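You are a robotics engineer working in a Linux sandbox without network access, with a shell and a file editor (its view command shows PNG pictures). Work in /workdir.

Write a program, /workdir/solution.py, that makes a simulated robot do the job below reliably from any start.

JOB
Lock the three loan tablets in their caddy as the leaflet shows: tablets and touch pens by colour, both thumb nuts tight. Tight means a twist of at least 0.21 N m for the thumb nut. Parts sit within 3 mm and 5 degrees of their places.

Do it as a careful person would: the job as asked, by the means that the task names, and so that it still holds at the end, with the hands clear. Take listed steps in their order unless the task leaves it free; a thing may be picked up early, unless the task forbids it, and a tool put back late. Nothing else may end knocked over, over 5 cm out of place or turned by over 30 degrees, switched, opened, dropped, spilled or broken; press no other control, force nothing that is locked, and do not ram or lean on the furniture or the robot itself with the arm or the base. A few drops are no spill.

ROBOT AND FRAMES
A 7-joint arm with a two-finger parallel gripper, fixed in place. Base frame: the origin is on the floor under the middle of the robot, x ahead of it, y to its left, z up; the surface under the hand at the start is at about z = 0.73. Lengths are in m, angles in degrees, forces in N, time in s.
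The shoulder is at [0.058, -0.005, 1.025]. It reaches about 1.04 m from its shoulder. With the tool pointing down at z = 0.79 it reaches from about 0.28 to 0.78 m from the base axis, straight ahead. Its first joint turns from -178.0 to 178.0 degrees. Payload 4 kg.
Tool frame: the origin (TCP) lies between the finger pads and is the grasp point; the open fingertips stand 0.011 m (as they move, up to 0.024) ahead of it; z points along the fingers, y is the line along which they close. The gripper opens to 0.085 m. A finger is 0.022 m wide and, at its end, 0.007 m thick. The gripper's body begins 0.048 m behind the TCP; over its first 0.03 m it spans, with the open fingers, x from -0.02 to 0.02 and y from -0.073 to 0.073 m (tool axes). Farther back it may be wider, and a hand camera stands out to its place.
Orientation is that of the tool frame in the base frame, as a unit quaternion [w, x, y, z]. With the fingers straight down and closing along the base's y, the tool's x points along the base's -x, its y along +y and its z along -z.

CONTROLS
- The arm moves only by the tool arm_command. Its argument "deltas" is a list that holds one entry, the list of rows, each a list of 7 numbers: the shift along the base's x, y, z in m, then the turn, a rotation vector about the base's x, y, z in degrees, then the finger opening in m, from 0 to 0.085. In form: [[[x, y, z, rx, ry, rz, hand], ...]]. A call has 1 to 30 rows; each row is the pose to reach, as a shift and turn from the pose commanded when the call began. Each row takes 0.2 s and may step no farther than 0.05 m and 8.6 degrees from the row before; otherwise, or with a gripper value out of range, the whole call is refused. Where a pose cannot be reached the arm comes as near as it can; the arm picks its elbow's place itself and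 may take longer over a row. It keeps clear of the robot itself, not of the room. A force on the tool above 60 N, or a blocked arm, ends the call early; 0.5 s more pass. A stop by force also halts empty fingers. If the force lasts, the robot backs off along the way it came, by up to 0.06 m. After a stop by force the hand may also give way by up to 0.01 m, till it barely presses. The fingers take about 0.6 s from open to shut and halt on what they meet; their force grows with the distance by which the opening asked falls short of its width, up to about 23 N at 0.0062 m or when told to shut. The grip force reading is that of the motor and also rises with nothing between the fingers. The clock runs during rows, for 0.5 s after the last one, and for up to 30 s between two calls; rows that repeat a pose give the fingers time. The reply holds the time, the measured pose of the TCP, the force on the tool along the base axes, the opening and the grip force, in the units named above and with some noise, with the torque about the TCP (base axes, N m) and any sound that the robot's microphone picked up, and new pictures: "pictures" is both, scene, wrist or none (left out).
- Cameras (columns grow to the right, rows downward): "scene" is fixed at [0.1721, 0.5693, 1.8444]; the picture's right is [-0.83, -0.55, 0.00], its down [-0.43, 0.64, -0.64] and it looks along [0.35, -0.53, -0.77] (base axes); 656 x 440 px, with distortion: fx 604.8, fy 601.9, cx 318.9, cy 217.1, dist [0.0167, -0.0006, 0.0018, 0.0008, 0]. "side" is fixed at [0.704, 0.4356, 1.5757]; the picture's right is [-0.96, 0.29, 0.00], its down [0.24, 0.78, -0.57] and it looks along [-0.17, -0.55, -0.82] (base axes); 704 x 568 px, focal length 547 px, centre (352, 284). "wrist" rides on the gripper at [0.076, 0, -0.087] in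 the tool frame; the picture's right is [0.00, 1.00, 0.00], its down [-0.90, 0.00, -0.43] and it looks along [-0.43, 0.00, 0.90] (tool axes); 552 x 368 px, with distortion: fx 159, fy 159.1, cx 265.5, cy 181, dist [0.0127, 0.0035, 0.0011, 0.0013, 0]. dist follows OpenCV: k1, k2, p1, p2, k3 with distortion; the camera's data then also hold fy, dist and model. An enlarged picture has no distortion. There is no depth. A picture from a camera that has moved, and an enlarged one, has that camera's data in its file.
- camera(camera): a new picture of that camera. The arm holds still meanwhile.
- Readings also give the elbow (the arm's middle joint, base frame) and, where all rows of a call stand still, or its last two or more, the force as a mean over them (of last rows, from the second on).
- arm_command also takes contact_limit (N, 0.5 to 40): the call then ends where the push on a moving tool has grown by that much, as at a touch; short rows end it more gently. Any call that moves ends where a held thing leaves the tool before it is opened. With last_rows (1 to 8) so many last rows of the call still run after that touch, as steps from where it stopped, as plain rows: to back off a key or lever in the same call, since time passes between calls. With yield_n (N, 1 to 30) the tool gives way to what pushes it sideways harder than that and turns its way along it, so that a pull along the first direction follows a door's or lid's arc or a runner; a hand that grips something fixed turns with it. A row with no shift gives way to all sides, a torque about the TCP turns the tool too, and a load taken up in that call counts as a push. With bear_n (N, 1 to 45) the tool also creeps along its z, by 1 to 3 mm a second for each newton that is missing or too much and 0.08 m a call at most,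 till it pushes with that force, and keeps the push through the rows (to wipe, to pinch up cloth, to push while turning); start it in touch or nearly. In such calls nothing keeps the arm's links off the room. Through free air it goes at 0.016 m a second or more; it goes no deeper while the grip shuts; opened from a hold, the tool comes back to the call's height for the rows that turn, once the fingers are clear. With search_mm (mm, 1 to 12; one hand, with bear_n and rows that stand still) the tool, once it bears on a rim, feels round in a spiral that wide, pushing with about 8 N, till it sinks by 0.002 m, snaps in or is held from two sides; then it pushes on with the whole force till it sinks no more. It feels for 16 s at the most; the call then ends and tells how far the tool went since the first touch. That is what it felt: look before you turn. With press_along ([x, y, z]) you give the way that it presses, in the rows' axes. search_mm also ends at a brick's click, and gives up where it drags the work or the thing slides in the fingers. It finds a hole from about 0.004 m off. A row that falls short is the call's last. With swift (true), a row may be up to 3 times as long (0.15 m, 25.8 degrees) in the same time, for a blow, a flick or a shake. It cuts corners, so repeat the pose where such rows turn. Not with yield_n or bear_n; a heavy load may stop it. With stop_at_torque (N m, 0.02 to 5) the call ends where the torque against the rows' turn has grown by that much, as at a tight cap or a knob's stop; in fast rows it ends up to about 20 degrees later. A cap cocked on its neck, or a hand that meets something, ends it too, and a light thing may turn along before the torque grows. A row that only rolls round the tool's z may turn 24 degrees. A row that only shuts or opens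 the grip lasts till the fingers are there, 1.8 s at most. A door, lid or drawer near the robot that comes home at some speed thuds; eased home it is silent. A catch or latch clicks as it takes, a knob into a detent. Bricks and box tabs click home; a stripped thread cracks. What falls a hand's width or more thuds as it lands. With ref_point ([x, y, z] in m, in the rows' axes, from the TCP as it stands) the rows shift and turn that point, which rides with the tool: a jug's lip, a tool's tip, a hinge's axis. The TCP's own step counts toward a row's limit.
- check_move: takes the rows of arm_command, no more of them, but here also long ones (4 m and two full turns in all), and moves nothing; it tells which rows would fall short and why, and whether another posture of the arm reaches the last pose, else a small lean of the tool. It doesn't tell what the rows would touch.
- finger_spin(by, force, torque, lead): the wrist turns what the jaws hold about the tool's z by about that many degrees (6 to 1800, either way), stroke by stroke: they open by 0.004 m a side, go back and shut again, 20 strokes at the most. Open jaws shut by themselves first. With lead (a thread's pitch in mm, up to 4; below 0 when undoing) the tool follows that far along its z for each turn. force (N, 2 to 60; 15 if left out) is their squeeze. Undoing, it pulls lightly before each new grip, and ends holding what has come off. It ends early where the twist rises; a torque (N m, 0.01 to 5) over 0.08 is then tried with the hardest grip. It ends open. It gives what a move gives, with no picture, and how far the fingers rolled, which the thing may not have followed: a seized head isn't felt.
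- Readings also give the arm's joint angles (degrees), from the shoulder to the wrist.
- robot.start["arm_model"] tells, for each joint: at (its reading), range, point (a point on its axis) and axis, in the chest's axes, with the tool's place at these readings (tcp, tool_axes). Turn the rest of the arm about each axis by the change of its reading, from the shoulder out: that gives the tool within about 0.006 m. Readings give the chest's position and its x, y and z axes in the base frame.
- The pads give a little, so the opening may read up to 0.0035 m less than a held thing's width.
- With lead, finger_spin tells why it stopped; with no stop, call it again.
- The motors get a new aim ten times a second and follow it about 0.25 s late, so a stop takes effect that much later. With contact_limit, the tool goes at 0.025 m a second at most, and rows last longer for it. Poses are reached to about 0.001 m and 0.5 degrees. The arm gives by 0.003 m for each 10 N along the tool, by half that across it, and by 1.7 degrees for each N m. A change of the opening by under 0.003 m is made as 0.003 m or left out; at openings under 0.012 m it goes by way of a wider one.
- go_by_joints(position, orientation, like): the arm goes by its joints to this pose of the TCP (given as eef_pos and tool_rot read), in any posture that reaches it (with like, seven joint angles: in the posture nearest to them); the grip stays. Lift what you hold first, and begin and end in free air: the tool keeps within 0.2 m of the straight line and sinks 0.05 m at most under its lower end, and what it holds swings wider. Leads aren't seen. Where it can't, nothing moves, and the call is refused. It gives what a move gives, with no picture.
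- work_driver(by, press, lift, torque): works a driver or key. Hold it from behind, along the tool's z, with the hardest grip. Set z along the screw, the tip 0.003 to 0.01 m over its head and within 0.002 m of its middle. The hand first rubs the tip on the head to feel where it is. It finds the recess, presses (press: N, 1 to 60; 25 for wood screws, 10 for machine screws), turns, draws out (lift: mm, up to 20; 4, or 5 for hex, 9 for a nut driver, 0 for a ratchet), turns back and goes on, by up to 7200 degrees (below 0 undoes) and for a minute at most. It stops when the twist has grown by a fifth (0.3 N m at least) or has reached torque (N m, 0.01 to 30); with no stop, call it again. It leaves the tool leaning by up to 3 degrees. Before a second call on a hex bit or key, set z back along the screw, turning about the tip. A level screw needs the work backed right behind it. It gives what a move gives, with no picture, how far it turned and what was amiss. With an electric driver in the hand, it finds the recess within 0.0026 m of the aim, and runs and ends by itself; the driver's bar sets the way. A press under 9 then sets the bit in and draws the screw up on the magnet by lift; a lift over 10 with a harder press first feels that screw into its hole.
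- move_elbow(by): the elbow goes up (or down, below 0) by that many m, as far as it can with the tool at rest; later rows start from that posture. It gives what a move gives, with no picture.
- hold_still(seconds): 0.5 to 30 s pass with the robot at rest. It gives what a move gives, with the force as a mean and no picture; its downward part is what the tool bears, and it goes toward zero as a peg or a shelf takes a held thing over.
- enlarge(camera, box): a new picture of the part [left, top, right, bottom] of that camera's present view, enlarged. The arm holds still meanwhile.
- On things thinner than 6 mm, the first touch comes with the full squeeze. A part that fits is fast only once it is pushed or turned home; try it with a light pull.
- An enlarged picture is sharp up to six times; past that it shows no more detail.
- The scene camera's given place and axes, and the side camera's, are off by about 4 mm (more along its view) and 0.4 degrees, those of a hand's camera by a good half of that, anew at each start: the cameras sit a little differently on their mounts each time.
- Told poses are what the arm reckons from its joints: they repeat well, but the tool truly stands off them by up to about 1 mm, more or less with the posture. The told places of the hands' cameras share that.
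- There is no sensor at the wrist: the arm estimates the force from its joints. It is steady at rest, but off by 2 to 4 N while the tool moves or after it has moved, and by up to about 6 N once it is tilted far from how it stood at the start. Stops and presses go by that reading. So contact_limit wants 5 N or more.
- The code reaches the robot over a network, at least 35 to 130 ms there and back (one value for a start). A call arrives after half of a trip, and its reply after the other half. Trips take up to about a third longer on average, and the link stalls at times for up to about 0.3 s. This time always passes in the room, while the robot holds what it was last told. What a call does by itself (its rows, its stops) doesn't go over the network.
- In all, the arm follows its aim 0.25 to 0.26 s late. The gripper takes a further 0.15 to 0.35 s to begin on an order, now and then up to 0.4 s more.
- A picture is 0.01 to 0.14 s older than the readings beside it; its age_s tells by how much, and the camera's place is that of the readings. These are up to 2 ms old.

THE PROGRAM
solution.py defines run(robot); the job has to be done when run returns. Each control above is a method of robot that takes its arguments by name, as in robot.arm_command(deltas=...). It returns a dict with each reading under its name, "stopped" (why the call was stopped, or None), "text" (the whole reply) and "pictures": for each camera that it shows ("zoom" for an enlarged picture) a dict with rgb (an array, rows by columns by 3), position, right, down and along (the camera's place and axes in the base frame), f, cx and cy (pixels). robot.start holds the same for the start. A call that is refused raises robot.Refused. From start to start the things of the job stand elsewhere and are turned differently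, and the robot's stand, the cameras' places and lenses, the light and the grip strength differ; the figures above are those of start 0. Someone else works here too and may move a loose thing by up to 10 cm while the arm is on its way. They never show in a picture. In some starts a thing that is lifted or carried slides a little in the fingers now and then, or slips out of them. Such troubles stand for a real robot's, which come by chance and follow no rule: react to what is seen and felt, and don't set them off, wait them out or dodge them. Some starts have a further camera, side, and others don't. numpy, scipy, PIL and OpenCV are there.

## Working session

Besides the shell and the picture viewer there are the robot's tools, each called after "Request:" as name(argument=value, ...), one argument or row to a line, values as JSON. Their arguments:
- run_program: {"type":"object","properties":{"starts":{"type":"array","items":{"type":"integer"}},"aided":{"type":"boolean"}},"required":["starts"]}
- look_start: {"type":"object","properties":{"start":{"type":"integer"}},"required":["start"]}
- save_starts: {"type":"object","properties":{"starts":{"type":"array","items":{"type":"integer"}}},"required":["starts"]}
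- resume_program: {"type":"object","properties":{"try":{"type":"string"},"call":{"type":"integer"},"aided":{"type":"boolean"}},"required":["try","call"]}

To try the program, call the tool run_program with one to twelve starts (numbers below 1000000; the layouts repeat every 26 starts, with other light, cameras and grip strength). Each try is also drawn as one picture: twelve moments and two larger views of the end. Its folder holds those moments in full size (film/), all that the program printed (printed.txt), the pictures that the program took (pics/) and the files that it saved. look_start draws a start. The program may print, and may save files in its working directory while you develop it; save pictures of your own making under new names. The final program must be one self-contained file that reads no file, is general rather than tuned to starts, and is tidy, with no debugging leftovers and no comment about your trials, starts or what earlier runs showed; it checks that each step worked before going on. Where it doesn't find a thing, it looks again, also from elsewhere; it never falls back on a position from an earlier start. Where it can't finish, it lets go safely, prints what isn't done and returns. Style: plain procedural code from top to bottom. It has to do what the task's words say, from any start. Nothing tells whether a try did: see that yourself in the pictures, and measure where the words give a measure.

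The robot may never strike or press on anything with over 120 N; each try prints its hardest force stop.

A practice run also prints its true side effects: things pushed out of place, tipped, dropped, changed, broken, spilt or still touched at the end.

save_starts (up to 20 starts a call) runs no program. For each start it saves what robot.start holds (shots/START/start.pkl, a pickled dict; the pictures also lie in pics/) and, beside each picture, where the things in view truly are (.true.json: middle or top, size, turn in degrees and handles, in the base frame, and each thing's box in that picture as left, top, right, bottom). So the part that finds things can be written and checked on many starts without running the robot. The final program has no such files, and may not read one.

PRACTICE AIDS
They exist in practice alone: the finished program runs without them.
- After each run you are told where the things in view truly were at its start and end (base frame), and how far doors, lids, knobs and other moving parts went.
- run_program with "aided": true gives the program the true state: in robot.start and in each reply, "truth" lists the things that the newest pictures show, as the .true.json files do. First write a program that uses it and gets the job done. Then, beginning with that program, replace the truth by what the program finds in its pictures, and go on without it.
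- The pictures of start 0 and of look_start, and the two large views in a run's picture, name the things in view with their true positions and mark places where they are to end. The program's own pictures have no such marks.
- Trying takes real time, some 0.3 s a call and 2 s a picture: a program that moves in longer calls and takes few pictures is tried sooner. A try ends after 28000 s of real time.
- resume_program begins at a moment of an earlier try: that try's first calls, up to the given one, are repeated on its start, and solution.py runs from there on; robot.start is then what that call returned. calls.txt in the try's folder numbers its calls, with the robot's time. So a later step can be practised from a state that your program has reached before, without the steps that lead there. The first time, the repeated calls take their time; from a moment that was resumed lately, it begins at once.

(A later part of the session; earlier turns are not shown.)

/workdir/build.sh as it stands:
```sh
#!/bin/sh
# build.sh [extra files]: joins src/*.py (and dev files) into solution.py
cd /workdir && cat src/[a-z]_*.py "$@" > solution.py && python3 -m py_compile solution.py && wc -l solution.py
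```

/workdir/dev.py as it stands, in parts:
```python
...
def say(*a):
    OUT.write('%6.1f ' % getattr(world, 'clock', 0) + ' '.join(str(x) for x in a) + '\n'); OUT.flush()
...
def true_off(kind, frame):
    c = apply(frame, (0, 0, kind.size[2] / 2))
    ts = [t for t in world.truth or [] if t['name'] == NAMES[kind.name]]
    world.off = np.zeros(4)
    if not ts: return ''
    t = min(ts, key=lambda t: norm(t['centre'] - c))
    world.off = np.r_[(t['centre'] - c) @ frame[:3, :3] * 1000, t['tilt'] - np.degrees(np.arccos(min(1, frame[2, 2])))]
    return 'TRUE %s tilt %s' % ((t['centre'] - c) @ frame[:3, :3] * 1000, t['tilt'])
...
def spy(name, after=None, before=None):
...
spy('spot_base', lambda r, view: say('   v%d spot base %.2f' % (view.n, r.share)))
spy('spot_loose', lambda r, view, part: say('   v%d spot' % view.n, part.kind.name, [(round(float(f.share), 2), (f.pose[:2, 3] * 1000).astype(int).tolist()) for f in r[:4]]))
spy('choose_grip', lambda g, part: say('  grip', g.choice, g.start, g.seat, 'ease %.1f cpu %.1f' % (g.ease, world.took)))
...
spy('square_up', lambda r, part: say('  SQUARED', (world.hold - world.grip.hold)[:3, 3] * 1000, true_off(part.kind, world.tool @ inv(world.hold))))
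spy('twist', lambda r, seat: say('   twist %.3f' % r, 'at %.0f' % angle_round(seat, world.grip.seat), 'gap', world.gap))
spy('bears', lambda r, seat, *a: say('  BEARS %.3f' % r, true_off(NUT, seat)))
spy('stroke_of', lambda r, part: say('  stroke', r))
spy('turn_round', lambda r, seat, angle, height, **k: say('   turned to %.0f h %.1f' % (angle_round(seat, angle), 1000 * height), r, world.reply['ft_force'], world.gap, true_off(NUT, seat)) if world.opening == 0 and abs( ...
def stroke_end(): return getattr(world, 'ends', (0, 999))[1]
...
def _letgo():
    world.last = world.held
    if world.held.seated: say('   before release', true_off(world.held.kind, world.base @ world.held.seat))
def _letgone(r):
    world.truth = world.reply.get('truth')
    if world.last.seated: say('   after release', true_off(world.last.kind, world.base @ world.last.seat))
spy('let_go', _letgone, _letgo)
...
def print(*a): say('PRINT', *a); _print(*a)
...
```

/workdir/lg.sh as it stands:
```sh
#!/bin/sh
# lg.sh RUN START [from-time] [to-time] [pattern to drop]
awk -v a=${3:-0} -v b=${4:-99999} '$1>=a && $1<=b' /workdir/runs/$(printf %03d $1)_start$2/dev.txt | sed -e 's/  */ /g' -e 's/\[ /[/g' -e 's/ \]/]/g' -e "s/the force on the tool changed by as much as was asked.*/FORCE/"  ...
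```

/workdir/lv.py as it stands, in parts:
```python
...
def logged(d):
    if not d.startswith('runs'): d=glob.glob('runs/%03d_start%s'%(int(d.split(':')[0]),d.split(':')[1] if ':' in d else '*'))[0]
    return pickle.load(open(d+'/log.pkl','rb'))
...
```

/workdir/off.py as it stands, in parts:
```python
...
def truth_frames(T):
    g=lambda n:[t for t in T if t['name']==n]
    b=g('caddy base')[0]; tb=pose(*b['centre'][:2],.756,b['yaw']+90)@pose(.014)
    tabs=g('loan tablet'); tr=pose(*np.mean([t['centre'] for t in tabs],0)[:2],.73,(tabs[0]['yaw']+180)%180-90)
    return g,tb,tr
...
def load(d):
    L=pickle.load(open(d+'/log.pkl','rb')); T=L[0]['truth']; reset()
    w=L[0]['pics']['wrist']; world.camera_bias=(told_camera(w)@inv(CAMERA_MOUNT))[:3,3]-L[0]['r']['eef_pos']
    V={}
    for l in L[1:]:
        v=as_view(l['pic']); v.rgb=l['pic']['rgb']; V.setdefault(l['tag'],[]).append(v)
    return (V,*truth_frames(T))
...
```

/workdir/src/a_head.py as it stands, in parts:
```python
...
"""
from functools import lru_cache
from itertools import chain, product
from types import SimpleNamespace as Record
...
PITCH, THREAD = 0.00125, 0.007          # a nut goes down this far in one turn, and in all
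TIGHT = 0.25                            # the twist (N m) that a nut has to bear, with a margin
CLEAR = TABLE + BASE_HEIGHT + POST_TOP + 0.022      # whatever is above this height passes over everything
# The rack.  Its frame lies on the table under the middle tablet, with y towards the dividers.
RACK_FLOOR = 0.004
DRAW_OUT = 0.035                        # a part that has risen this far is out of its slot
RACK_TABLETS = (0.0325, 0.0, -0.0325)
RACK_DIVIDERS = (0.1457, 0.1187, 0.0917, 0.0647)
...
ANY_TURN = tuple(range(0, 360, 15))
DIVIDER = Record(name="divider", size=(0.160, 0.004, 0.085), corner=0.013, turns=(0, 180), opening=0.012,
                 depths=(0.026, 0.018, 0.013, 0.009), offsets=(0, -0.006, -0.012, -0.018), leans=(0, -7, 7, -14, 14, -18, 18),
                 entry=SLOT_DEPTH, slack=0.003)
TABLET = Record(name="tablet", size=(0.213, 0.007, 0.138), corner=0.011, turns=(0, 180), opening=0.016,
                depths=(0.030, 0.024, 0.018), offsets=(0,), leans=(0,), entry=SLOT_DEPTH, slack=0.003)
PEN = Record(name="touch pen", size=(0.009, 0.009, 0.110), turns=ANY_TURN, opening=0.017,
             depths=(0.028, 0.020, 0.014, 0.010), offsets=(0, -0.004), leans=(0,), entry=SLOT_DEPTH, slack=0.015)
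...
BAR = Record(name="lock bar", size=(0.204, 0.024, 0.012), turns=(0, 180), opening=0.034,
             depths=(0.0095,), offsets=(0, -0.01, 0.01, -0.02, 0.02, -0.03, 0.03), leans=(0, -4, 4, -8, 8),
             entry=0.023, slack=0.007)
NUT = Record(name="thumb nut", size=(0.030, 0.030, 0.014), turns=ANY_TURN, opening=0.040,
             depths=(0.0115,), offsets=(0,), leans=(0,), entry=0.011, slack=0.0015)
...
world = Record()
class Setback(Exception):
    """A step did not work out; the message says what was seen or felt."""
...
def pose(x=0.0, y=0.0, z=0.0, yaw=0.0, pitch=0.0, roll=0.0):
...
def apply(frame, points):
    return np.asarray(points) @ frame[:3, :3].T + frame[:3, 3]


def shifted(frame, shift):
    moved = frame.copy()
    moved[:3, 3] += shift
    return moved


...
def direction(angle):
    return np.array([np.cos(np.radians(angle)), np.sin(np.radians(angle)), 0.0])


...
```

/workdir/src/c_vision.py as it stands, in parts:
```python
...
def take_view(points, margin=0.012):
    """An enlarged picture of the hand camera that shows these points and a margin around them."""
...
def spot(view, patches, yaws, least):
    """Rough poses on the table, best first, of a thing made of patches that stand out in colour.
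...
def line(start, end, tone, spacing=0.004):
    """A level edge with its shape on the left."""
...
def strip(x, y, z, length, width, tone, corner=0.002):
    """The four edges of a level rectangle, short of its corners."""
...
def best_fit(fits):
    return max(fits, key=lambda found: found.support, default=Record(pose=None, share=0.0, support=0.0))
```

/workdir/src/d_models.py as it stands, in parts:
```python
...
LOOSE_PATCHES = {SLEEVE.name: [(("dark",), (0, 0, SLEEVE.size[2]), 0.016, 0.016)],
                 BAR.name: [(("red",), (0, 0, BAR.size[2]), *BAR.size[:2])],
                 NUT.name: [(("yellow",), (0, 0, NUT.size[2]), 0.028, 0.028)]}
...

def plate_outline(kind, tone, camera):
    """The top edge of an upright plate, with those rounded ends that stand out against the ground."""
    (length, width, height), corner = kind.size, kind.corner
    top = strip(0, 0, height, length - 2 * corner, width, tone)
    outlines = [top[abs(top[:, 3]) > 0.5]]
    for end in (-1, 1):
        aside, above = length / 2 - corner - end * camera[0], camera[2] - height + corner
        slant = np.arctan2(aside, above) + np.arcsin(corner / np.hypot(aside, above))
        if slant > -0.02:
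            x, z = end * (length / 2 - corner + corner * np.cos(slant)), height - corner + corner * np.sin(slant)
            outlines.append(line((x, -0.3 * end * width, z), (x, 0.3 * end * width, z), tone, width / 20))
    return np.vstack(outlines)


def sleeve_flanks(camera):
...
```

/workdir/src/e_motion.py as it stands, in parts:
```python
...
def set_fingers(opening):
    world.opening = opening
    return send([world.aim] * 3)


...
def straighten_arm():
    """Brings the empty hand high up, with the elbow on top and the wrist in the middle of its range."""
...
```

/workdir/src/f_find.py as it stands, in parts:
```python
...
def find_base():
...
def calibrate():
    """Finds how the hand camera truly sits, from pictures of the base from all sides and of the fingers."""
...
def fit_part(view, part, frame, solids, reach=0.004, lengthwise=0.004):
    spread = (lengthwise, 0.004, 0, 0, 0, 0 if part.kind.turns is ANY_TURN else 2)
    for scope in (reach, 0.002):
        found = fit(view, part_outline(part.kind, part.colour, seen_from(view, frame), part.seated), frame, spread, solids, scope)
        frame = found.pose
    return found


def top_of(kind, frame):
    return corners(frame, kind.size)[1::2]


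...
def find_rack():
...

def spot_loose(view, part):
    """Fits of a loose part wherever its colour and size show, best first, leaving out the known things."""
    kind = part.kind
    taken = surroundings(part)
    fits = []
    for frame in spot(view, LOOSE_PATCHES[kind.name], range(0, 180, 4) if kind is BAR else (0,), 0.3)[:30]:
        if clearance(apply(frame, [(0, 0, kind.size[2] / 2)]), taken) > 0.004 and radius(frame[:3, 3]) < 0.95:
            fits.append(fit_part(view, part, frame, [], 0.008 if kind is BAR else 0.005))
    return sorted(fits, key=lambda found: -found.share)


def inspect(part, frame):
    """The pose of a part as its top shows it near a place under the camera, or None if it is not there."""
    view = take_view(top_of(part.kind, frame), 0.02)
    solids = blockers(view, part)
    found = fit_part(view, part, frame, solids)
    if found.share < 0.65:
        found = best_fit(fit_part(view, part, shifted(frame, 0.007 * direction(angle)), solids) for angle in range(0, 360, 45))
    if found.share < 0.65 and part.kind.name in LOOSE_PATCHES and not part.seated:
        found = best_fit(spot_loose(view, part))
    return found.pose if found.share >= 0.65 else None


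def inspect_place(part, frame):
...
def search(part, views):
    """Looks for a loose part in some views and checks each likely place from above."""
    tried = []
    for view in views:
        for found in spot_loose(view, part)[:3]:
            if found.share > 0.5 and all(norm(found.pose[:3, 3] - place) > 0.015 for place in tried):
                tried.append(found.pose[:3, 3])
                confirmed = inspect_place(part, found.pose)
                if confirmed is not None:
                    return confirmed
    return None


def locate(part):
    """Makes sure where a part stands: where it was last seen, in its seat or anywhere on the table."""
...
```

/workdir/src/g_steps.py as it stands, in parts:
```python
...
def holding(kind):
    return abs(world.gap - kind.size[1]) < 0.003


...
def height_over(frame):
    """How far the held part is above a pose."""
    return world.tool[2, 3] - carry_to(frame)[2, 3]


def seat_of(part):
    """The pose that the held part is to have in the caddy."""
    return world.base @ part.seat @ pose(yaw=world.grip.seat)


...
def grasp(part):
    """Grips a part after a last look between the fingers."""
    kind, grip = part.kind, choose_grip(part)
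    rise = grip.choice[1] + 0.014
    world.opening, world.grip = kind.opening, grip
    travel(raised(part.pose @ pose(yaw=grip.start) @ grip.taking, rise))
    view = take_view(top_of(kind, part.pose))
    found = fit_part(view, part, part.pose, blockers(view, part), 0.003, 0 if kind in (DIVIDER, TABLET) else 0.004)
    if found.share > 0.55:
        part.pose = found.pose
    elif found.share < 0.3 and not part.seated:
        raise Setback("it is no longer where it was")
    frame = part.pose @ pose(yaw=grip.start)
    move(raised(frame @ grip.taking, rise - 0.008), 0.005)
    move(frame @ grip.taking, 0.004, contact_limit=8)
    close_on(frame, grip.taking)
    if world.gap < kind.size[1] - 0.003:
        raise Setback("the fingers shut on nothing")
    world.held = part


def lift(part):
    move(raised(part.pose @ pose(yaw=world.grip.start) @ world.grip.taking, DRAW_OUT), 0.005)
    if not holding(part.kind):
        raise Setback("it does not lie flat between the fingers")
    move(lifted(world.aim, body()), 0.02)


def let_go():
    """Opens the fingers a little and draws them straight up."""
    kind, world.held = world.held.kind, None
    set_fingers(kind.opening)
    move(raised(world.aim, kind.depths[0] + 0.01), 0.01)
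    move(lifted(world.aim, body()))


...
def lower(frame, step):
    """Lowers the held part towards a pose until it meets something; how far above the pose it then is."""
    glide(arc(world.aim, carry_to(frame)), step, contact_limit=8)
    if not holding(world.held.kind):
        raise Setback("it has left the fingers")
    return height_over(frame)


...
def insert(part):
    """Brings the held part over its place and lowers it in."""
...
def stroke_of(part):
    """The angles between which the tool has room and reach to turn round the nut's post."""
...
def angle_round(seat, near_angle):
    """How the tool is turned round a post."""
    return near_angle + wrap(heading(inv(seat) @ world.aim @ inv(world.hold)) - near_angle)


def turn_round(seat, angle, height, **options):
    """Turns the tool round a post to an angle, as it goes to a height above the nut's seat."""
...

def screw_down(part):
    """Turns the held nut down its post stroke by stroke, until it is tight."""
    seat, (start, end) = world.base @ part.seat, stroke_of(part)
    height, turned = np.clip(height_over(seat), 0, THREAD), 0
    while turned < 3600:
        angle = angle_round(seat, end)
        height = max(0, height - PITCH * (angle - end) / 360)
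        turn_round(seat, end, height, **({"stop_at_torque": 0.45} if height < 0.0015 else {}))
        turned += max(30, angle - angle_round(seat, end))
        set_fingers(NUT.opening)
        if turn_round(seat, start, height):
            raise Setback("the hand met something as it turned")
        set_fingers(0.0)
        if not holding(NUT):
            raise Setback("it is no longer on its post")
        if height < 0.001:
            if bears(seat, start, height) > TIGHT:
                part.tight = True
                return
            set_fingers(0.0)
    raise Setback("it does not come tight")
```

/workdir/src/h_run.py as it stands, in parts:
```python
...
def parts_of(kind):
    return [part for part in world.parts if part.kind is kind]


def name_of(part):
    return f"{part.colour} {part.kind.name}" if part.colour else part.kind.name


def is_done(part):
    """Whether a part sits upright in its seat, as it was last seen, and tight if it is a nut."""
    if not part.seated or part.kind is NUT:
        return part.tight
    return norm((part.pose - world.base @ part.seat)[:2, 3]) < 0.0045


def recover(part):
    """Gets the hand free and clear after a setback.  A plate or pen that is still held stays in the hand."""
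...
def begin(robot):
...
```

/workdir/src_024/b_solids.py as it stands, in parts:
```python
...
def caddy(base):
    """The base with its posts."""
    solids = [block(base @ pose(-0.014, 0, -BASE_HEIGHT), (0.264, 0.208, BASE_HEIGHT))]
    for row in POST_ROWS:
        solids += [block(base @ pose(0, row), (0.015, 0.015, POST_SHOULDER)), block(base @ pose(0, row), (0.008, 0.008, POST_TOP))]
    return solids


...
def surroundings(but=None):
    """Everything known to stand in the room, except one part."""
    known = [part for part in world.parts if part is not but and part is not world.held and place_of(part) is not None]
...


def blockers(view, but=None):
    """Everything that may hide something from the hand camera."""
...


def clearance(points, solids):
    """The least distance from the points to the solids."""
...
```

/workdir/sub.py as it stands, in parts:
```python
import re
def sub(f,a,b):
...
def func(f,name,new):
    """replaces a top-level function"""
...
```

```bash
cd /workdir; export OMP_NUM_THREADS=1 OPENBLAS_NUM_THREADS=1; python3 - <<'EOF'
from lv import *
import json
L=logged('25:3'); seen={}
for l in L:
    for t in l['truth'] or []: seen.setdefault((t['name'],tuple(t['size'])),t['centre'])
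for k,v in seen.items(): print(k,v)
# loose parts relative to rack/base in all layouts
for s in range(26):
    T={}
    for f in glob.glob('shots/%d/pics/*.true.json'%s):
        j=json.load(open(f)); j=j if isinstance(j,list) else j.get('things',j)
        for t in j: T[(t['name'],tuple(t['centre']))]=t
    g,tb,tr=truth_frames(list(T.values()))
    out=[]
    for n in ('spacer sleeve','thumb nut','lock bar'):
        out.append(n[:3]+' '+' '.join('(%d,%d)'%tuple(100*apply(inv(tr),t['centre'])[:2]) for t in g(n)))
    print(s,'base (%d,%d)'%tuple(100*apply(inv(tr),tb[:3,3])[:2]),*out)
EOF
python3 lv.py 25:3/0,69,71 3 440 nofit
```

```text
('caddy base', (0.208, 0.264, 0.169)) [0.608, -0.114, 0.815]
('loan tablet', (0.007, 0.213, 0.138)) [0.605, 0.183, 0.803]
('divider', (0.004, 0.16, 0.085)) [0.605, 0.28, 0.776]
('touch pen', (0.009, 0.009, 0.11)) [0.63, 0.42, 0.789]
('lock bar', (0.204, 0.024, 0.012)) [0.459, 0.058, 0.736]
('spacer sleeve', (0.018, 0.018, 0.036)) [0.441, 0.296, 0.748]
('thumb nut', (0.03, 0.03, 0.014)) [0.317, 0.07, 0.737]
0 base (3,-34) spa (13,20) (13,16) thu (-17,-20) (-15,-11) loc (4,-17)
1 base (2,-32) spa (15,6) (-20,11) thu (-26,-20) (-8,-10) loc (0,-17)
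2 base (1,-32) spa (-4,19) (-14,17) thu (-30,-14) (-17,-16) loc (5,-14)
3 base (-1,-32) spa (-16,8) (14,9) thu (-28,-14) (-1,-8) loc (-14,-15)
4 base (2,-33) spa (-10,-13) (-5,-12) thu (-15,-13) (-16,-18) loc (0,-18)
5 base (2,-34) spa (-23,1) (-18,0) thu (-11,-9) (-3,-7) loc (-2,-18)
6 base (-2,-33) spa (13,4) (-22,2) thu (-18,-6) (-13,-17) loc (4,-13)
7 base (0,-32) spa (-13,2) (-13,-3) thu (-20,-27) (-15,-11) loc (2,-15)
8 base (0,-32) spa (-20,3) (-10,19) thu (-11,-7) (-6,-8) loc (-2,-16)
9 base (0,-32) spa (-4,17) (-19,0) thu (-19,-17) (-13,-9) loc (-2,-14)
10 base (-3,-32) spa (-17,1) (-15,6) thu (-25,-11) (-4,-7) loc (0,-13)
11 base (-3,-33) spa (-24,-26) (-16,12) thu (-24,-18) (6,-15) loc (-6,-17)
12 base (-6,-31) spa (-18,14) (11,-15) thu (-25,-17) (-2,-9) loc (-7,-16)
13 base (1,-32) spa (-5,20) (-4,-8) thu (-12,-8) (-11,-14) loc (4,-18)
14 base (2,-34) spa (-14,-2) (15,18) thu (-17,-12) (1,-11) loc (-25,-22)
15 base (-6,-31) spa (25,22) (-24,2) thu (-18,-5) (1,-12) loc (-14,-14)
16 base (0,-29) spa (-24,5) (-1,18) thu (-17,-3) (-20,-10) loc (0,-11)
17 base (4,-29) spa (-22,12) (-7,19) thu (-9,-15) (2,-8) loc (-26,-23)
18 base (1,-34) spa (15,7) (23,13) thu (-26,-14) (3,-12) loc (-6,-18)
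19 base (-1,-34) spa (-8,-9) (-24,-3) thu (-17,-19) (-15,-12) loc (2,-17)
20 base (-3,-34) spa (-10,-8) (15,-3) thu (-27,-24) (0,-9) loc (4,-16)
21 base (-1,-33) spa (-4,22) (-17,4) thu (-19,-5) (-9,-19) loc (0,-13)
22 base (0,-30) spa (16,12) (14,8) thu (-23,-23) (-16,-13) loc (3,-16)
23 base (-5,-33) spa (-24,12) (20,17) thu (-29,-10) (-14,-9) loc (3,-16)
24 base (0,-31) spa (-18,11) (-2,17) thu (-16,-9) (-9,-14) loc (14,-4)
25 base (0,-30) spa (6,-10) (15,4) thu (-9,-9) (-7,-16) loc (-24,-16)
```

View /workdir/pics/t.png

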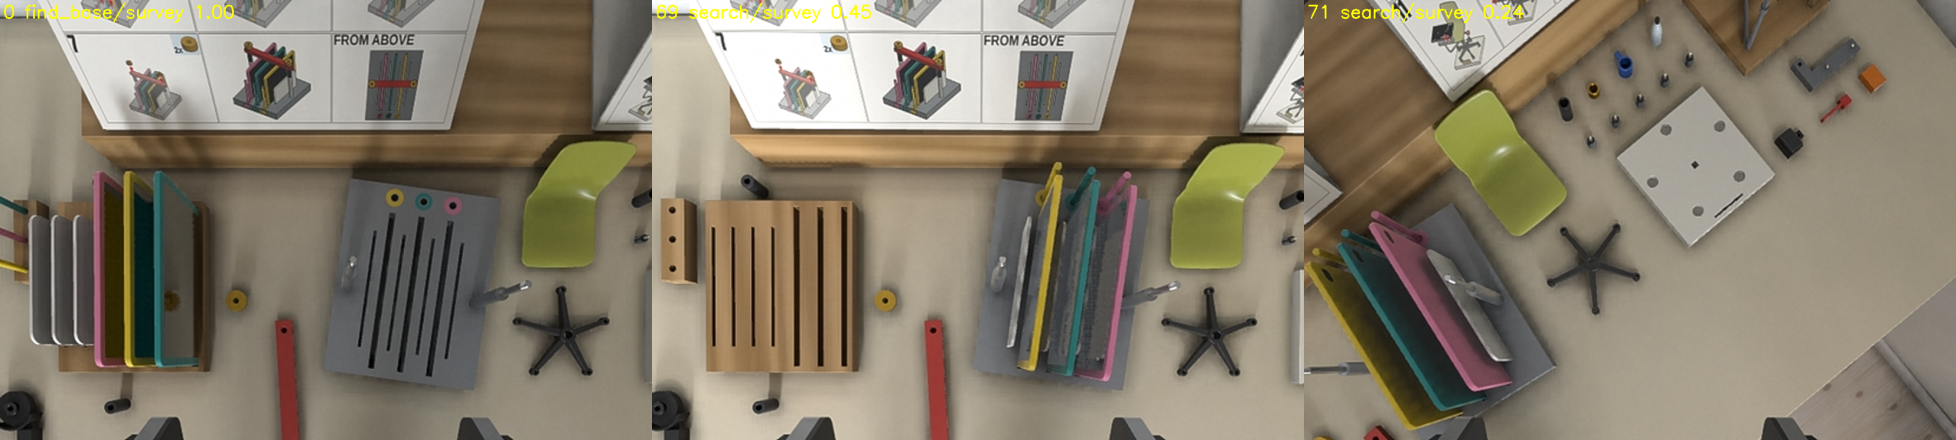

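```bash
cd /workdir; sh lg.sh 25 3 | awk '/INSTALL/ || / base \[/' | awk '{gsub(/[][]/,""); if ($2=="INSTALL") last=$0; else if (($4*$4+$5*$5)>1.2 || $7*$7>0.1 || $8<0.75) {print last; print "    ",$0}}' | uniq; echo; sh lg.sh 25 3 | grep " v[0-9]* \(divider\|tablet\|touch\|lock\|thumb\)" | cut -c1-90 | awk '{printf "%s | ", $0; if (NR%2==0) print ""}'
```

```text
      21.3 base 597. -110.2 756. 171.9 cpu 4.8
 671.9 INSTALL touch pen yellow -128. -40. call 259
      713.5 v56 base 1.1 -0.2 0.8 -0.1 0.93
1033.5 INSTALL thumb nut None 0. -88. call 395
     1499.4 v92 base 3. 6.5 0.1 -3.3 0.87

 59.5 v8 divider [0.2 -0.2 0. -0.1] 1.00 TRUE [-1.1 0. -0.9] tilt 0 |  66.3 v9 divider [0. 0.2 0. 0.1] 0.59 TRUE [-1.1 -0.2 -0.9] tilt 0 | 
 115.3 v12 divider [-0.2 -0. 0. 0.1] 1.00 TRUE [0.5 -0.1 -0.9] tilt 0 |  121.4 v13 divider [0.2 -0.3 0. 0.] 1.00 TRUE [-1.1 0.1 -0.9] tilt 0 | 
 128.7 v14 divider [0. 0.3 0. -0.] 0.67 TRUE [-1.1 -0.2 -0.9] tilt 0 |  180.2 v17 divider [-0.3 -0.1 0. -0.1] 1.00 TRUE [0.9 -0.8 -0.9] tilt 0 | 
 187.2 v18 divider [0.2 -0.2 0. -0.1] 1.00 TRUE [-1.1 0. -0.9] tilt 0 |  191.8 v19 divider [-0. 0.1 0. 0.] 0.78 TRUE [-1.1 -0. -0.9] tilt 0 | 
 240.4 v22 divider [0.2 2.5 0. -0.1] 0.87 TRUE [1.4 -2.2 0.1] tilt 2 |  246.2 v23 divider [0.1 -0.3 0. 0.] 1.00 TRUE [-0.9 0.1 -0.9] tilt 0 | 
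 251.6 v24 divider [-0. 0.5 0. -0.2] 0.66 TRUE [-0.9 -0.4 -0.9] tilt 0 |  300.2 v27 divider [-0.3 0. 0. -0.1] 1.00 TRUE [0.4 -0.5 -0.9] tilt 0 | 
 306.0 v28 tablet [1.6 -0.4 0. -0.1] 0.86 TRUE [-2.4 0.4 -0.4] tilt 0 |  317.7 v29 tablet [-0. -0.2 0. -0.1] 0.83 TRUE [-2.4 0.5 -0.4] tilt 0 | 
 372.3 v32 tablet [-1.4 0.6 0. 0.] 0.85 TRUE [1. 0.2 -0.4] tilt 0 |  377.6 v33 tablet [1.8 -0.2 0. -0.1] 0.74 TRUE [-2.4 0.2 -0.4] tilt 0 | 
 389.3 v34 tablet [0. 0.1 0. 0.1] 0.68 TRUE [-2.4 0.1 -0.4] tilt 0 |  480.4 v38 tablet [-1.4 0.4 0. -0.2] 0.78 TRUE [1.5 -1.1 -0.4] tilt 0 | 
 485.6 v39 tablet [0.5 -0.4 0. -0.2] 0.78 TRUE [-1.2 -0.1 -0.4] tilt 0 |  497.3 v40 tablet [0. 0.1 0. -0.1] 0.66 TRUE [-1.2 -0.2 -0.4] tilt 0 | 
 550.4 v43 tablet [-3.6 -0.1 0. -0.] 0.80 TRUE [3.2 0.1 -0.4] tilt 0 |  558.7 v44 touch pen [0.1 -0.2 0. -0.] 1.00 TRUE [-1.1 0.3 -0.4] tilt 0 | 
 564.8 v45 touch pen [-0.5 -0. 0. -0.] 1.00 TRUE [-0.6 0.4 -0.4] tilt 0 |  611.2 v48 touch pen [-0.6 0.3 0. 0.] 1.00 TRUE [0.9 -1.1 -0.4] tilt 0 | 
 620.3 v49 touch pen [0.1 -0.2 0. -0.] 1.00 TRUE [-1.1 0.3 -0.4] tilt 0 |  626.0 v50 touch pen [-0.7 -0. 0. -0.] 1.00 TRUE [-0.4 0.3 -0.4] tilt 0 | 
 671.9 v53 touch pen [-0.7 -0.3 0. 0.] 1.00 TRUE [1.8 -1.2 -0.4] tilt 0 |  680.1 v54 touch pen [0.3 -0.1 0. -0.] 0.89 TRUE [-1.3 0.1 -0.4] tilt 0 | 
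 685.4 v55 touch pen [-0.2 -0.2 0. -0.] 1.00 TRUE [-1. 0.3 -0.4] tilt 0 |  742.2 v58 touch pen [-0.2 0.5 0. 0.] 1.00 TRUE [1.6 -0.1 -0.4] tilt 0 | 
 810.6 v66 lock bar [-0.3 -0.3 0. -0.] 0.96 TRUE [-0.6 0. -0.4] tilt 0 |  813.7 v67 thumb nut [0.1 -0. 0. 0.] 1.00 TRUE [-0.7 1.1 -0.4] tilt 0 | 
 850.8 v73 thumb nut [-0.3 -0.7 0. 0.] 1.00 TRUE [-0.9 1.2 -0.4] tilt 0 |  984.3 v84 lock bar [0.1 0.1 0. 0.] 0.96 TRUE [-0.7 -0. -0.4] tilt 0 | 
 990.1 v85 lock bar [-0.1 0.1 0. -0.2] 0.76 TRUE [-0.6 -0.1 -0.4] tilt 0 | 1033.5 v88 lock bar [0.3 0.4 0. 0.3] 0.88 TRUE [0.2 -1.8 -0.4] tilt 0 | 
1037.3 v89 thumb nut [0. 0. 0. 0.] 1.00 TRUE [-0.7 1.1 -0.4] tilt 0 | 1044.4 v90 thumb nut [-0. 0.4 0. 0.] 0.96 TRUE [-0.7 0.7 -0.4] tilt 0 | 
1499.4 v93 thumb nut [-0.3 0.2 0. 0.] 1.00 TRUE [1. -0.1 -0.4] tilt 0 | 1504.5 v94 thumb nut [-0.1 0.1 0. 0.] 1.00 TRUE [-0.8 1. -0.4] tilt 0 | 
1510.2 v95 thumb nut [0.4 0.4 0. 0.] 1.00 TRUE [-1.2 0.7 -0.4] tilt 0 | 1872.5 v98 thumb nut [-0.4 0.1 0. 0.] 1.00 TRUE [0.5 -0.4 -0.4] tilt 0 | 
```

```bash
cd /workdir; export OMP_NUM_THREADS=1 OPENBLAS_NUM_THREADS=1; python3 lv.py 25:3/28,43,34,9 2 640
```

```text
(no output)
```

View /workdir/pics/t.png

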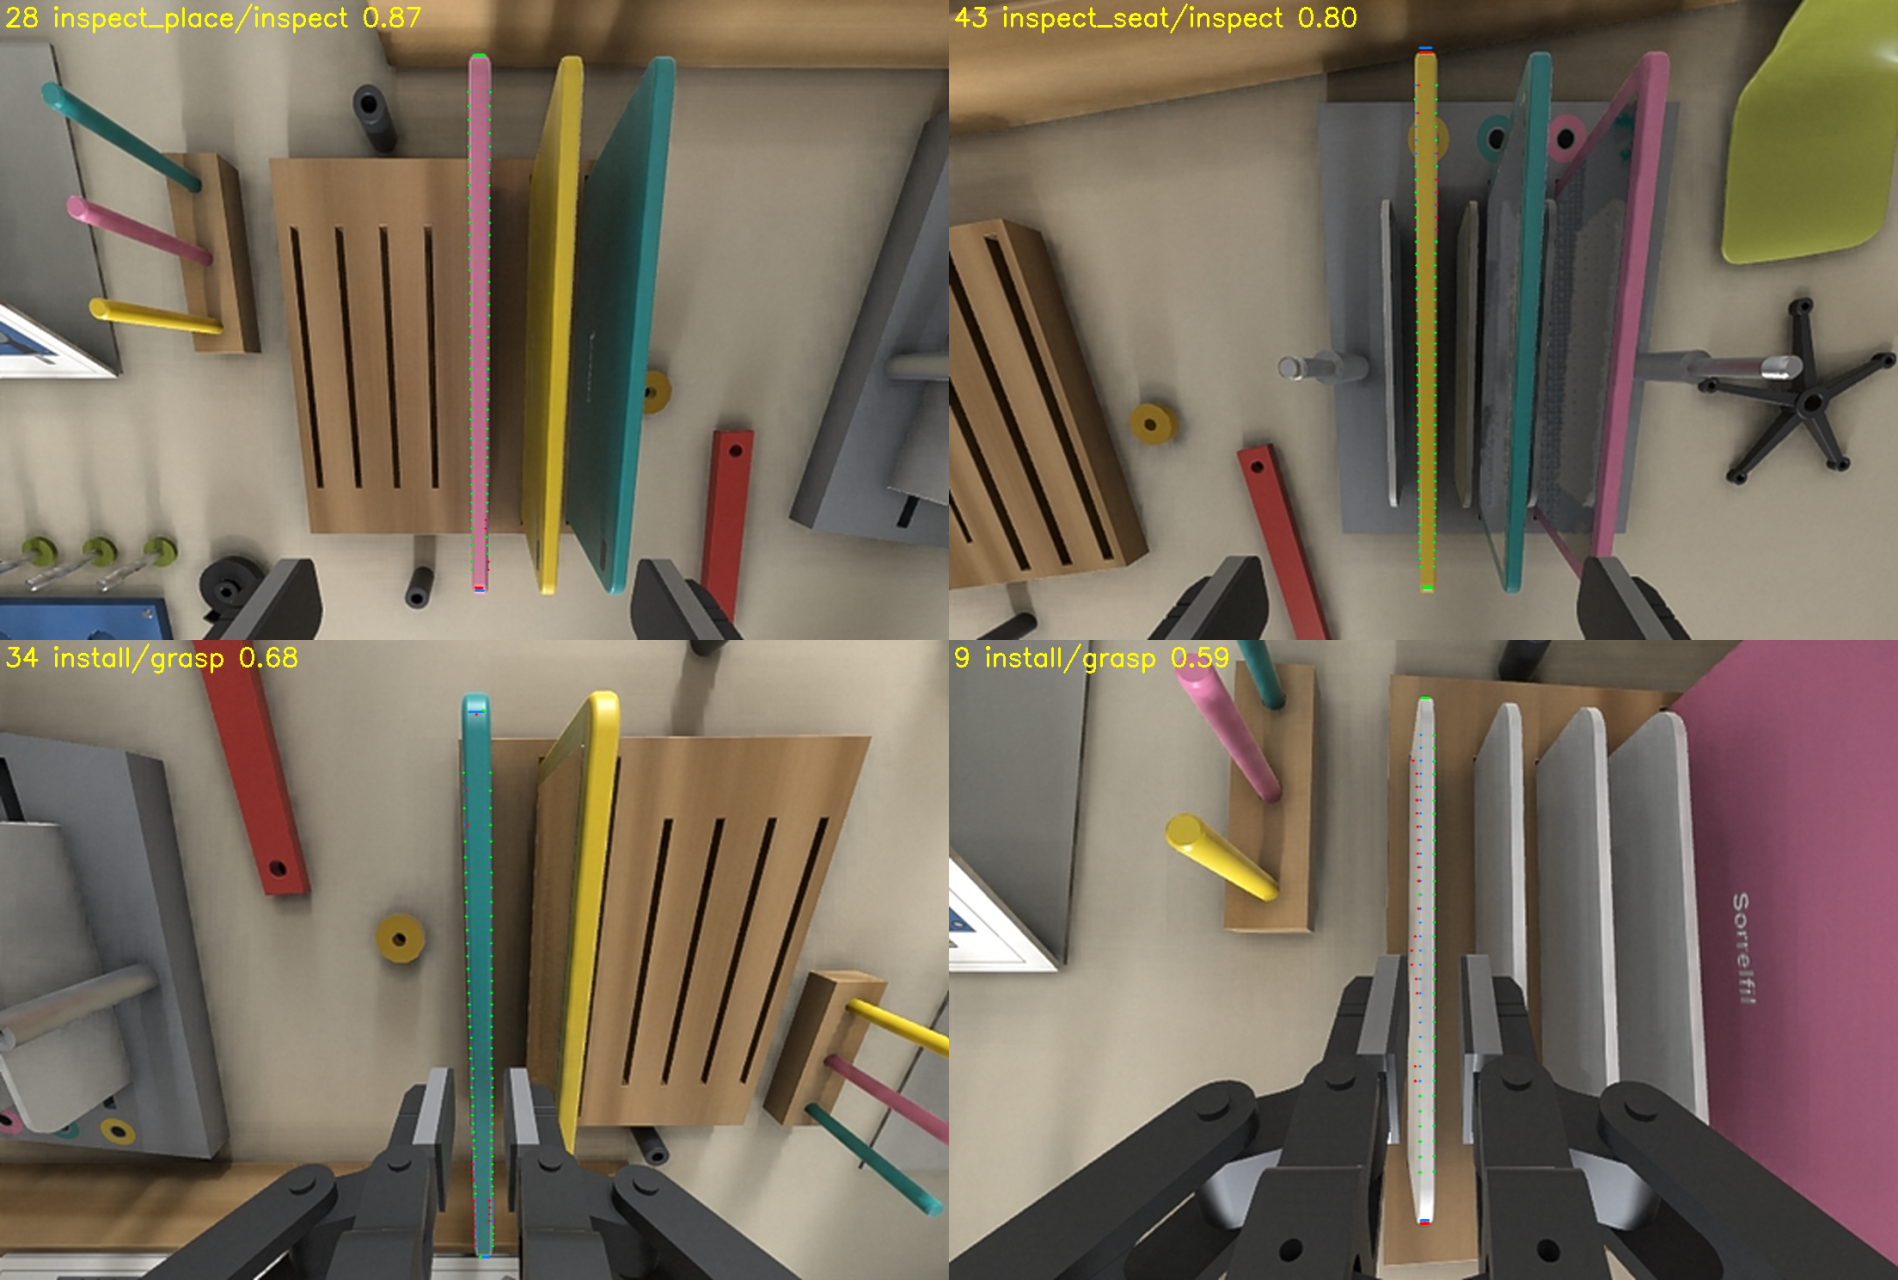

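```bash
cd /workdir; for s in 3 5; do sh lg.sh 25 $s 1340 2000 | cut -c1-130 | awk '/twist/{printf "%s ", $7*10000; next} /BEARS/{print $2,$3; next} /turned to/{print "   ", $1, $4, $6, $7, $8, $9,$10,$11}' | grep -v "None" ; sh lg.sh 25 $s | grep "taken" | tail -1; done
```

```text
287 287 287 287 287 287 287 400 BEARS -0.021
299 299 299 299 299 299 299 299 296 296 296 296 296 403 BEARS 0.137
313 299 293 400 BEARS 0.055
    1444.8 256 0.0 stopped in row 9: the
293 293 293 293 400 BEARS 0.011
    1464.7 262 0.0 stopped in row 7: the
287 287 287 293 293 293 293 293 403 BEARS 0.439
296 296 296 296 397 BEARS 0.013
299 299 299 299 299 299 299 299 299 299 299 299 299 397 BEARS 0.331
1516.0 taken gap 0.0296 hold [-0.1 0. -0.2] F 41.0 call 606
296 296 296 296 396 BEARS -0.071
300 300 300 300 300 300 300 300 300 300 300 300 300 396 BEARS 0.210
296 296 296 296 400 BEARS -0.018
289 293 296 296 404 BEARS 0.351
300 300 300 300 300 300 300 300 300 300 300 296 296 396 BEARS 0.151
289 289 289 289 404 BEARS -0.030
296 296 296 296 296 293 293 293 293 289 289 289 293 400 BEARS 0.268
1550.3 taken gap 0.0293 hold [-0.3 0. -0.4] F 26.7 call 578
```

```bash
cd /workdir; export OMP_NUM_THREADS=1 OPENBLAS_NUM_THREADS=1; python3 - <<'EOF'
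from sub import *
sub('a', "TIGHT = 0.25                            # the twist (N m) that a nut has to bear, with a margin", "TIGHT = 0.28                            # the twist (N m) that a nut is to bear: 0.21 and a margin")
func('d', 'plate_outline', '''
def plate_outline(kind, tone, camera):
    """The top edge of an upright plate.  A divider's rounded ends count too; a tablet's are too shiny."""
    (length, width, height), corner = kind.size, kind.corner
    top = strip(0, 0, height, length - 2 * corner, width, tone)
    outlines = [top[abs(top[:, 3]) > 0.5]]
    for end in (-1, 1):
        aside, above = length / 2 - corner - end * camera[0], camera[2] - height + corner
        slant = np.arctan2(aside, above) + np.arcsin(corner / np.hypot(aside, above))
        if kind is DIVIDER and slant > -0.02:
            x, z = end * (length / 2 - corner + corner * np.cos(slant)), height - corner + corner * np.sin(slant)
            outlines.append(line((x, -0.3 * end * width, z), (x, 0.3 * end * width, z), tone, width / 20))
    return np.vstack(outlines)
''')
sub('f', "spread = (lengthwise, 0.004, 0, 0, 0, 0 if part.kind.turns is ANY_TURN else 2)", "spread = (0 if part.kind is TABLET else lengthwise, 0.004, 0, 0, 0, 0 if part.kind.turns is ANY_TURN else 2)")
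sub('g', "0 if kind in (DIVIDER, TABLET) else 0.004)", "0 if kind is DIVIDER else 0.004)")
func('f', 'spot_loose', '''
def spot_loose(view, part):
    """Fits of a loose part wherever its colour and size show, best first, leaving out known things and other kits."""
    kind = part.kind
    taken = surroundings(part)
    frames = [frame for frame in spot(view, LOOSE_PATCHES[kind.name], range(0, 180, 4) if kind is BAR else (0,), 0.3)
              if norm((frame - world.rack)[:3, 3]) < KIT_RADIUS and clearance(apply(frame, [(0, 0, kind.size[2] / 2)]), taken) > 0.004]
    return sorted((fit_part(view, part, frame, [], 0.008 if kind is BAR else 0.005) for frame in frames[:25]), key=lambda found: -found.support)
''')
sub('a', "RACK_FLOOR = 0.004\n", "RACK_FLOOR = 0.004\nKIT_RADIUS = 0.55                       # what lies farther from the rack belongs to other kits\n")
func('f', 'inspect', '''
def inspect(part, frame):
    """The pose of a part as its top shows it near a place under the camera, or None if it is not there."""
    view = take_view(top_of(part.kind, frame), 0.02)
    solids = blockers(view, part)
    found = fit_part(view, part, frame, solids)
    if found.share < 0.7:
        found = best_fit([found, *(fit_part(view, part, shifted(frame, 0.007 * direction(angle)), solids) for angle in range(0, 360, 45))])
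    if found.share < 0.7 and part.kind.name in LOOSE_PATCHES and not part.seated:
        found = best_fit([found, *spot_loose(view, part)])
    return found.pose if found.share > 0.6 else None
''')
sub('f', "if found.share > 0.5 and all(norm(found.pose[:3, 3] - place) > 0.015 for place in tried):", "if found.support > 0.52 and all(norm(found.pose[:3, 3] - place) > 0.015 for place in tried):")
func('g', 'twist', '')
func('g', 'bears', '''
def pads_slip(seat, start):
    """Turns the nut in small steps.  If it stays behind, the pads ride over its corners and the fingers part."""
    gaps = [world.gap]
    for step in range(6, 43, 6):
        turn_round(seat, start - step, 0)
        gaps.append(world.gap)
    return (gaps - np.minimum.accumulate(gaps)).max() > 0.00055
''')
func('g', 'screw_down', '''
def screw_down(part):
    """Turns the held nut down its post stroke by stroke.

    It is tight when it bears the twist twice running, or holds against the slipping pads of the hardest
    grip, which takes more.  The twist reads the worse the more the tool is tilted, so the limit is raised
    whenever it is reached by a nut that still has to be running free."""
    seat, (start, end) = world.base @ part.seat, stroke_of(part)
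    height, limit = np.clip(height_over(seat), 0, THREAD), TIGHT + 0.4 * abs(world.hold[2, 0])
    turned, borne, slipping = 0, 0, False
    while turned < 3600:
        angle = angle_round(seat, end)
        resisted = turn_round(seat, end, max(0, height - PITCH * (angle - end) / 360), stop_at_torque=limit)
        stroke = max(20, angle - angle_round(seat, end))
        turned, height = turned + stroke, max(0, height - PITCH * stroke / 360)
        if resisted and height > 0.002:
            limit += 0.1
        else:
            borne = borne + 1 if resisted else 0
        if borne == 2 or slipping:
            part.tight = True
            return
        set_fingers(NUT.opening)
        if turn_round(seat, start, height):
            raise Setback("the hand met something as it turned")
        set_fingers(0.0)
        if not holding(NUT):
            raise Setback("it is no longer on its post")
        slipping = height == 0 and not resisted and pads_slip(seat, start)
    raise Setback("it does not come tight")
''')
sub('dev.py', """spy('twist', lambda r, seat: say('   twist %.3f' % r, 'at %.0f' % angle_round(seat, world.grip.seat), 'gap', world.gap))
spy('bears', lambda r, seat, *a: say('  BEARS %.3f' % r, true_off(NUT, seat)))
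""", """spy('pads_slip', lambda r, seat, *a: say('  SLIP', r))
def nut_truth(seat):
    T = world.reply.get('truth')
    if not T: return ''
    n = [t for t in T if t['name'] == 'thumb nut' and norm(t['centre'] - seat[:3, 3]) < 0.03]; b = [t for t in T if t['name'] == 'caddy base']
    return 'nut %s base %s' % ([(t['yaw'], t['centre'][2]) for t in n], [(t['centre'][:2], t['yaw']) for t in b])
""")
sub('dev.py', """say('   turned to %.0f h %.1f' % (angle_round(seat, angle), 1000 * height), r, world.reply['ft_force'], world.gap, true_off(NUT, seat)) if world.opening == 0 and abs(angle - stroke_end()) < 1 else None)""",
"""say('   turned to %.0f h %.1f' % (angle_round(seat, angle), 1000 * height), 'FIRED' if r else '-', round(float(k.get('stop_at_torque', 0)), 2), world.reply['ft_force'], world.gap, nut_truth(seat)) if world.opening == 0 else None)""")
sub('dev.py', "    if world.held.seated: say('   before release'", "    world.truth = world.reply.get('truth')\n    if world.held.seated: say('   before release'")
func('h', 'run', '''
def prepare():
    """Finds the base and the rack and how the hand camera sits."""
    for attempt in range(3):
        try:
            straighten_arm()
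            find_base()
            calibrate()
            return find_rack()
        except (Setback, world.robot.Refused) as setback:
            if attempt == 2:
                raise
            print(f"Looking again, as {setback}")


def run(robot):
    begin(robot)
    try:
        prepare()
        upright = parts_of(DIVIDER) + parts_of(TABLET) + parts_of(PEN)
        for part in upright:
            install(part)
        for part in parts_of(TABLET):
            install(part)
        for part in world.parts[len(upright):]:
            install(part)
        for part in parts_of(PEN):
            install(part)
        print("Done: the tablets are locked in their caddy.")
    except (Setback, robot.Refused) as setback:
        print("Not done:", setback)
''')
func('h', 'install', '''
def locate_neighbours(part):
    """Finds the other loose parts that are not known yet, so that the hand can keep clear of them."""
    for other in world.parts:
        if other.kind.name in LOOSE_PATCHES and other.pose is None and other is not part:
            with suppress(Setback):
                locate(other)


def install(part):
    """Sees to it that a part sits in its seat, whatever it takes from where the part is now."""
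    trouble = None
    for _ in range(7):
        try:
            if trouble is not None:
                recover(part)
            trouble = None
            if world.held is None:
                if part.kind.name in LOOSE_PATCHES and not part.seated:
                    locate_neighbours(part)
                locate(part)
                if is_done(part):
                    return
                grasp(part)
                if part.seated:
                    lower(seat_of(part), 0.002)
                else:
                    lift(part)
            if not part.seated:
                insert(part)
            if part.kind is NUT:
                screw_down(part)
            let_go()
        except (Setback, world.robot.Refused) as setback:
            trouble = setback
            print(f"{name_of(part)}: {setback}")
    raise Setback(f"{name_of(part)}: {trouble or 'it does not stay upright'}")
''')
sub('a', "from functools import lru_cache\n", "from contextlib import suppress\nfrom functools import lru_cache\n")
EOF
sh build.sh dev.py; python3 ts.py sleeve 25:3 | head -12
```

```text
1473 solution.py
25:3 [[0.441, 0.296, 0.748], [0.745, 0.31, 0.748]]
   0 vis 2 true [0.86] false [(0.34, [491, -272]), (0.33, [709, 388])] 1.8s
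   59 inspect_place/inspect 0.39 (was 0.38) [-79.02 611.09]
   60 inspect_place/inspect 0.87 (was 0.81) [-0.57  0.87]
   61 inspect_place/inspect 0.19 (was 0.36) [-44.22 590.3 ]
   62 vis 2 true [0.69] false [(0.39, [394, 423]), (0.36, [462, 620])] 2.7s
   63 inspect_place/inspect 0.44 (was 0.54) [ -30.81 -305.43]
   64 vis 2 true [0.85, 0.83] false [(0.37, [619, 384]), (0.35, [765, -90])] 2.5s
   65 inspect_place/inspect 0.76 (was 0.69) [-0.47  0.6 ]
   68 vis 2 true [0.68] false [(0.36, [394, 423]), (0.33, [415, 446])] 2.5s
   69 vis 2 true [0.86, 0.83] false [(0.38, [619, 384]), (0.36, [764, -91])] 2.0s
   70 vis 1 true [0.8] false [(0.35, [401, 423]), (0.34, [469, 632])] 2.0s
```

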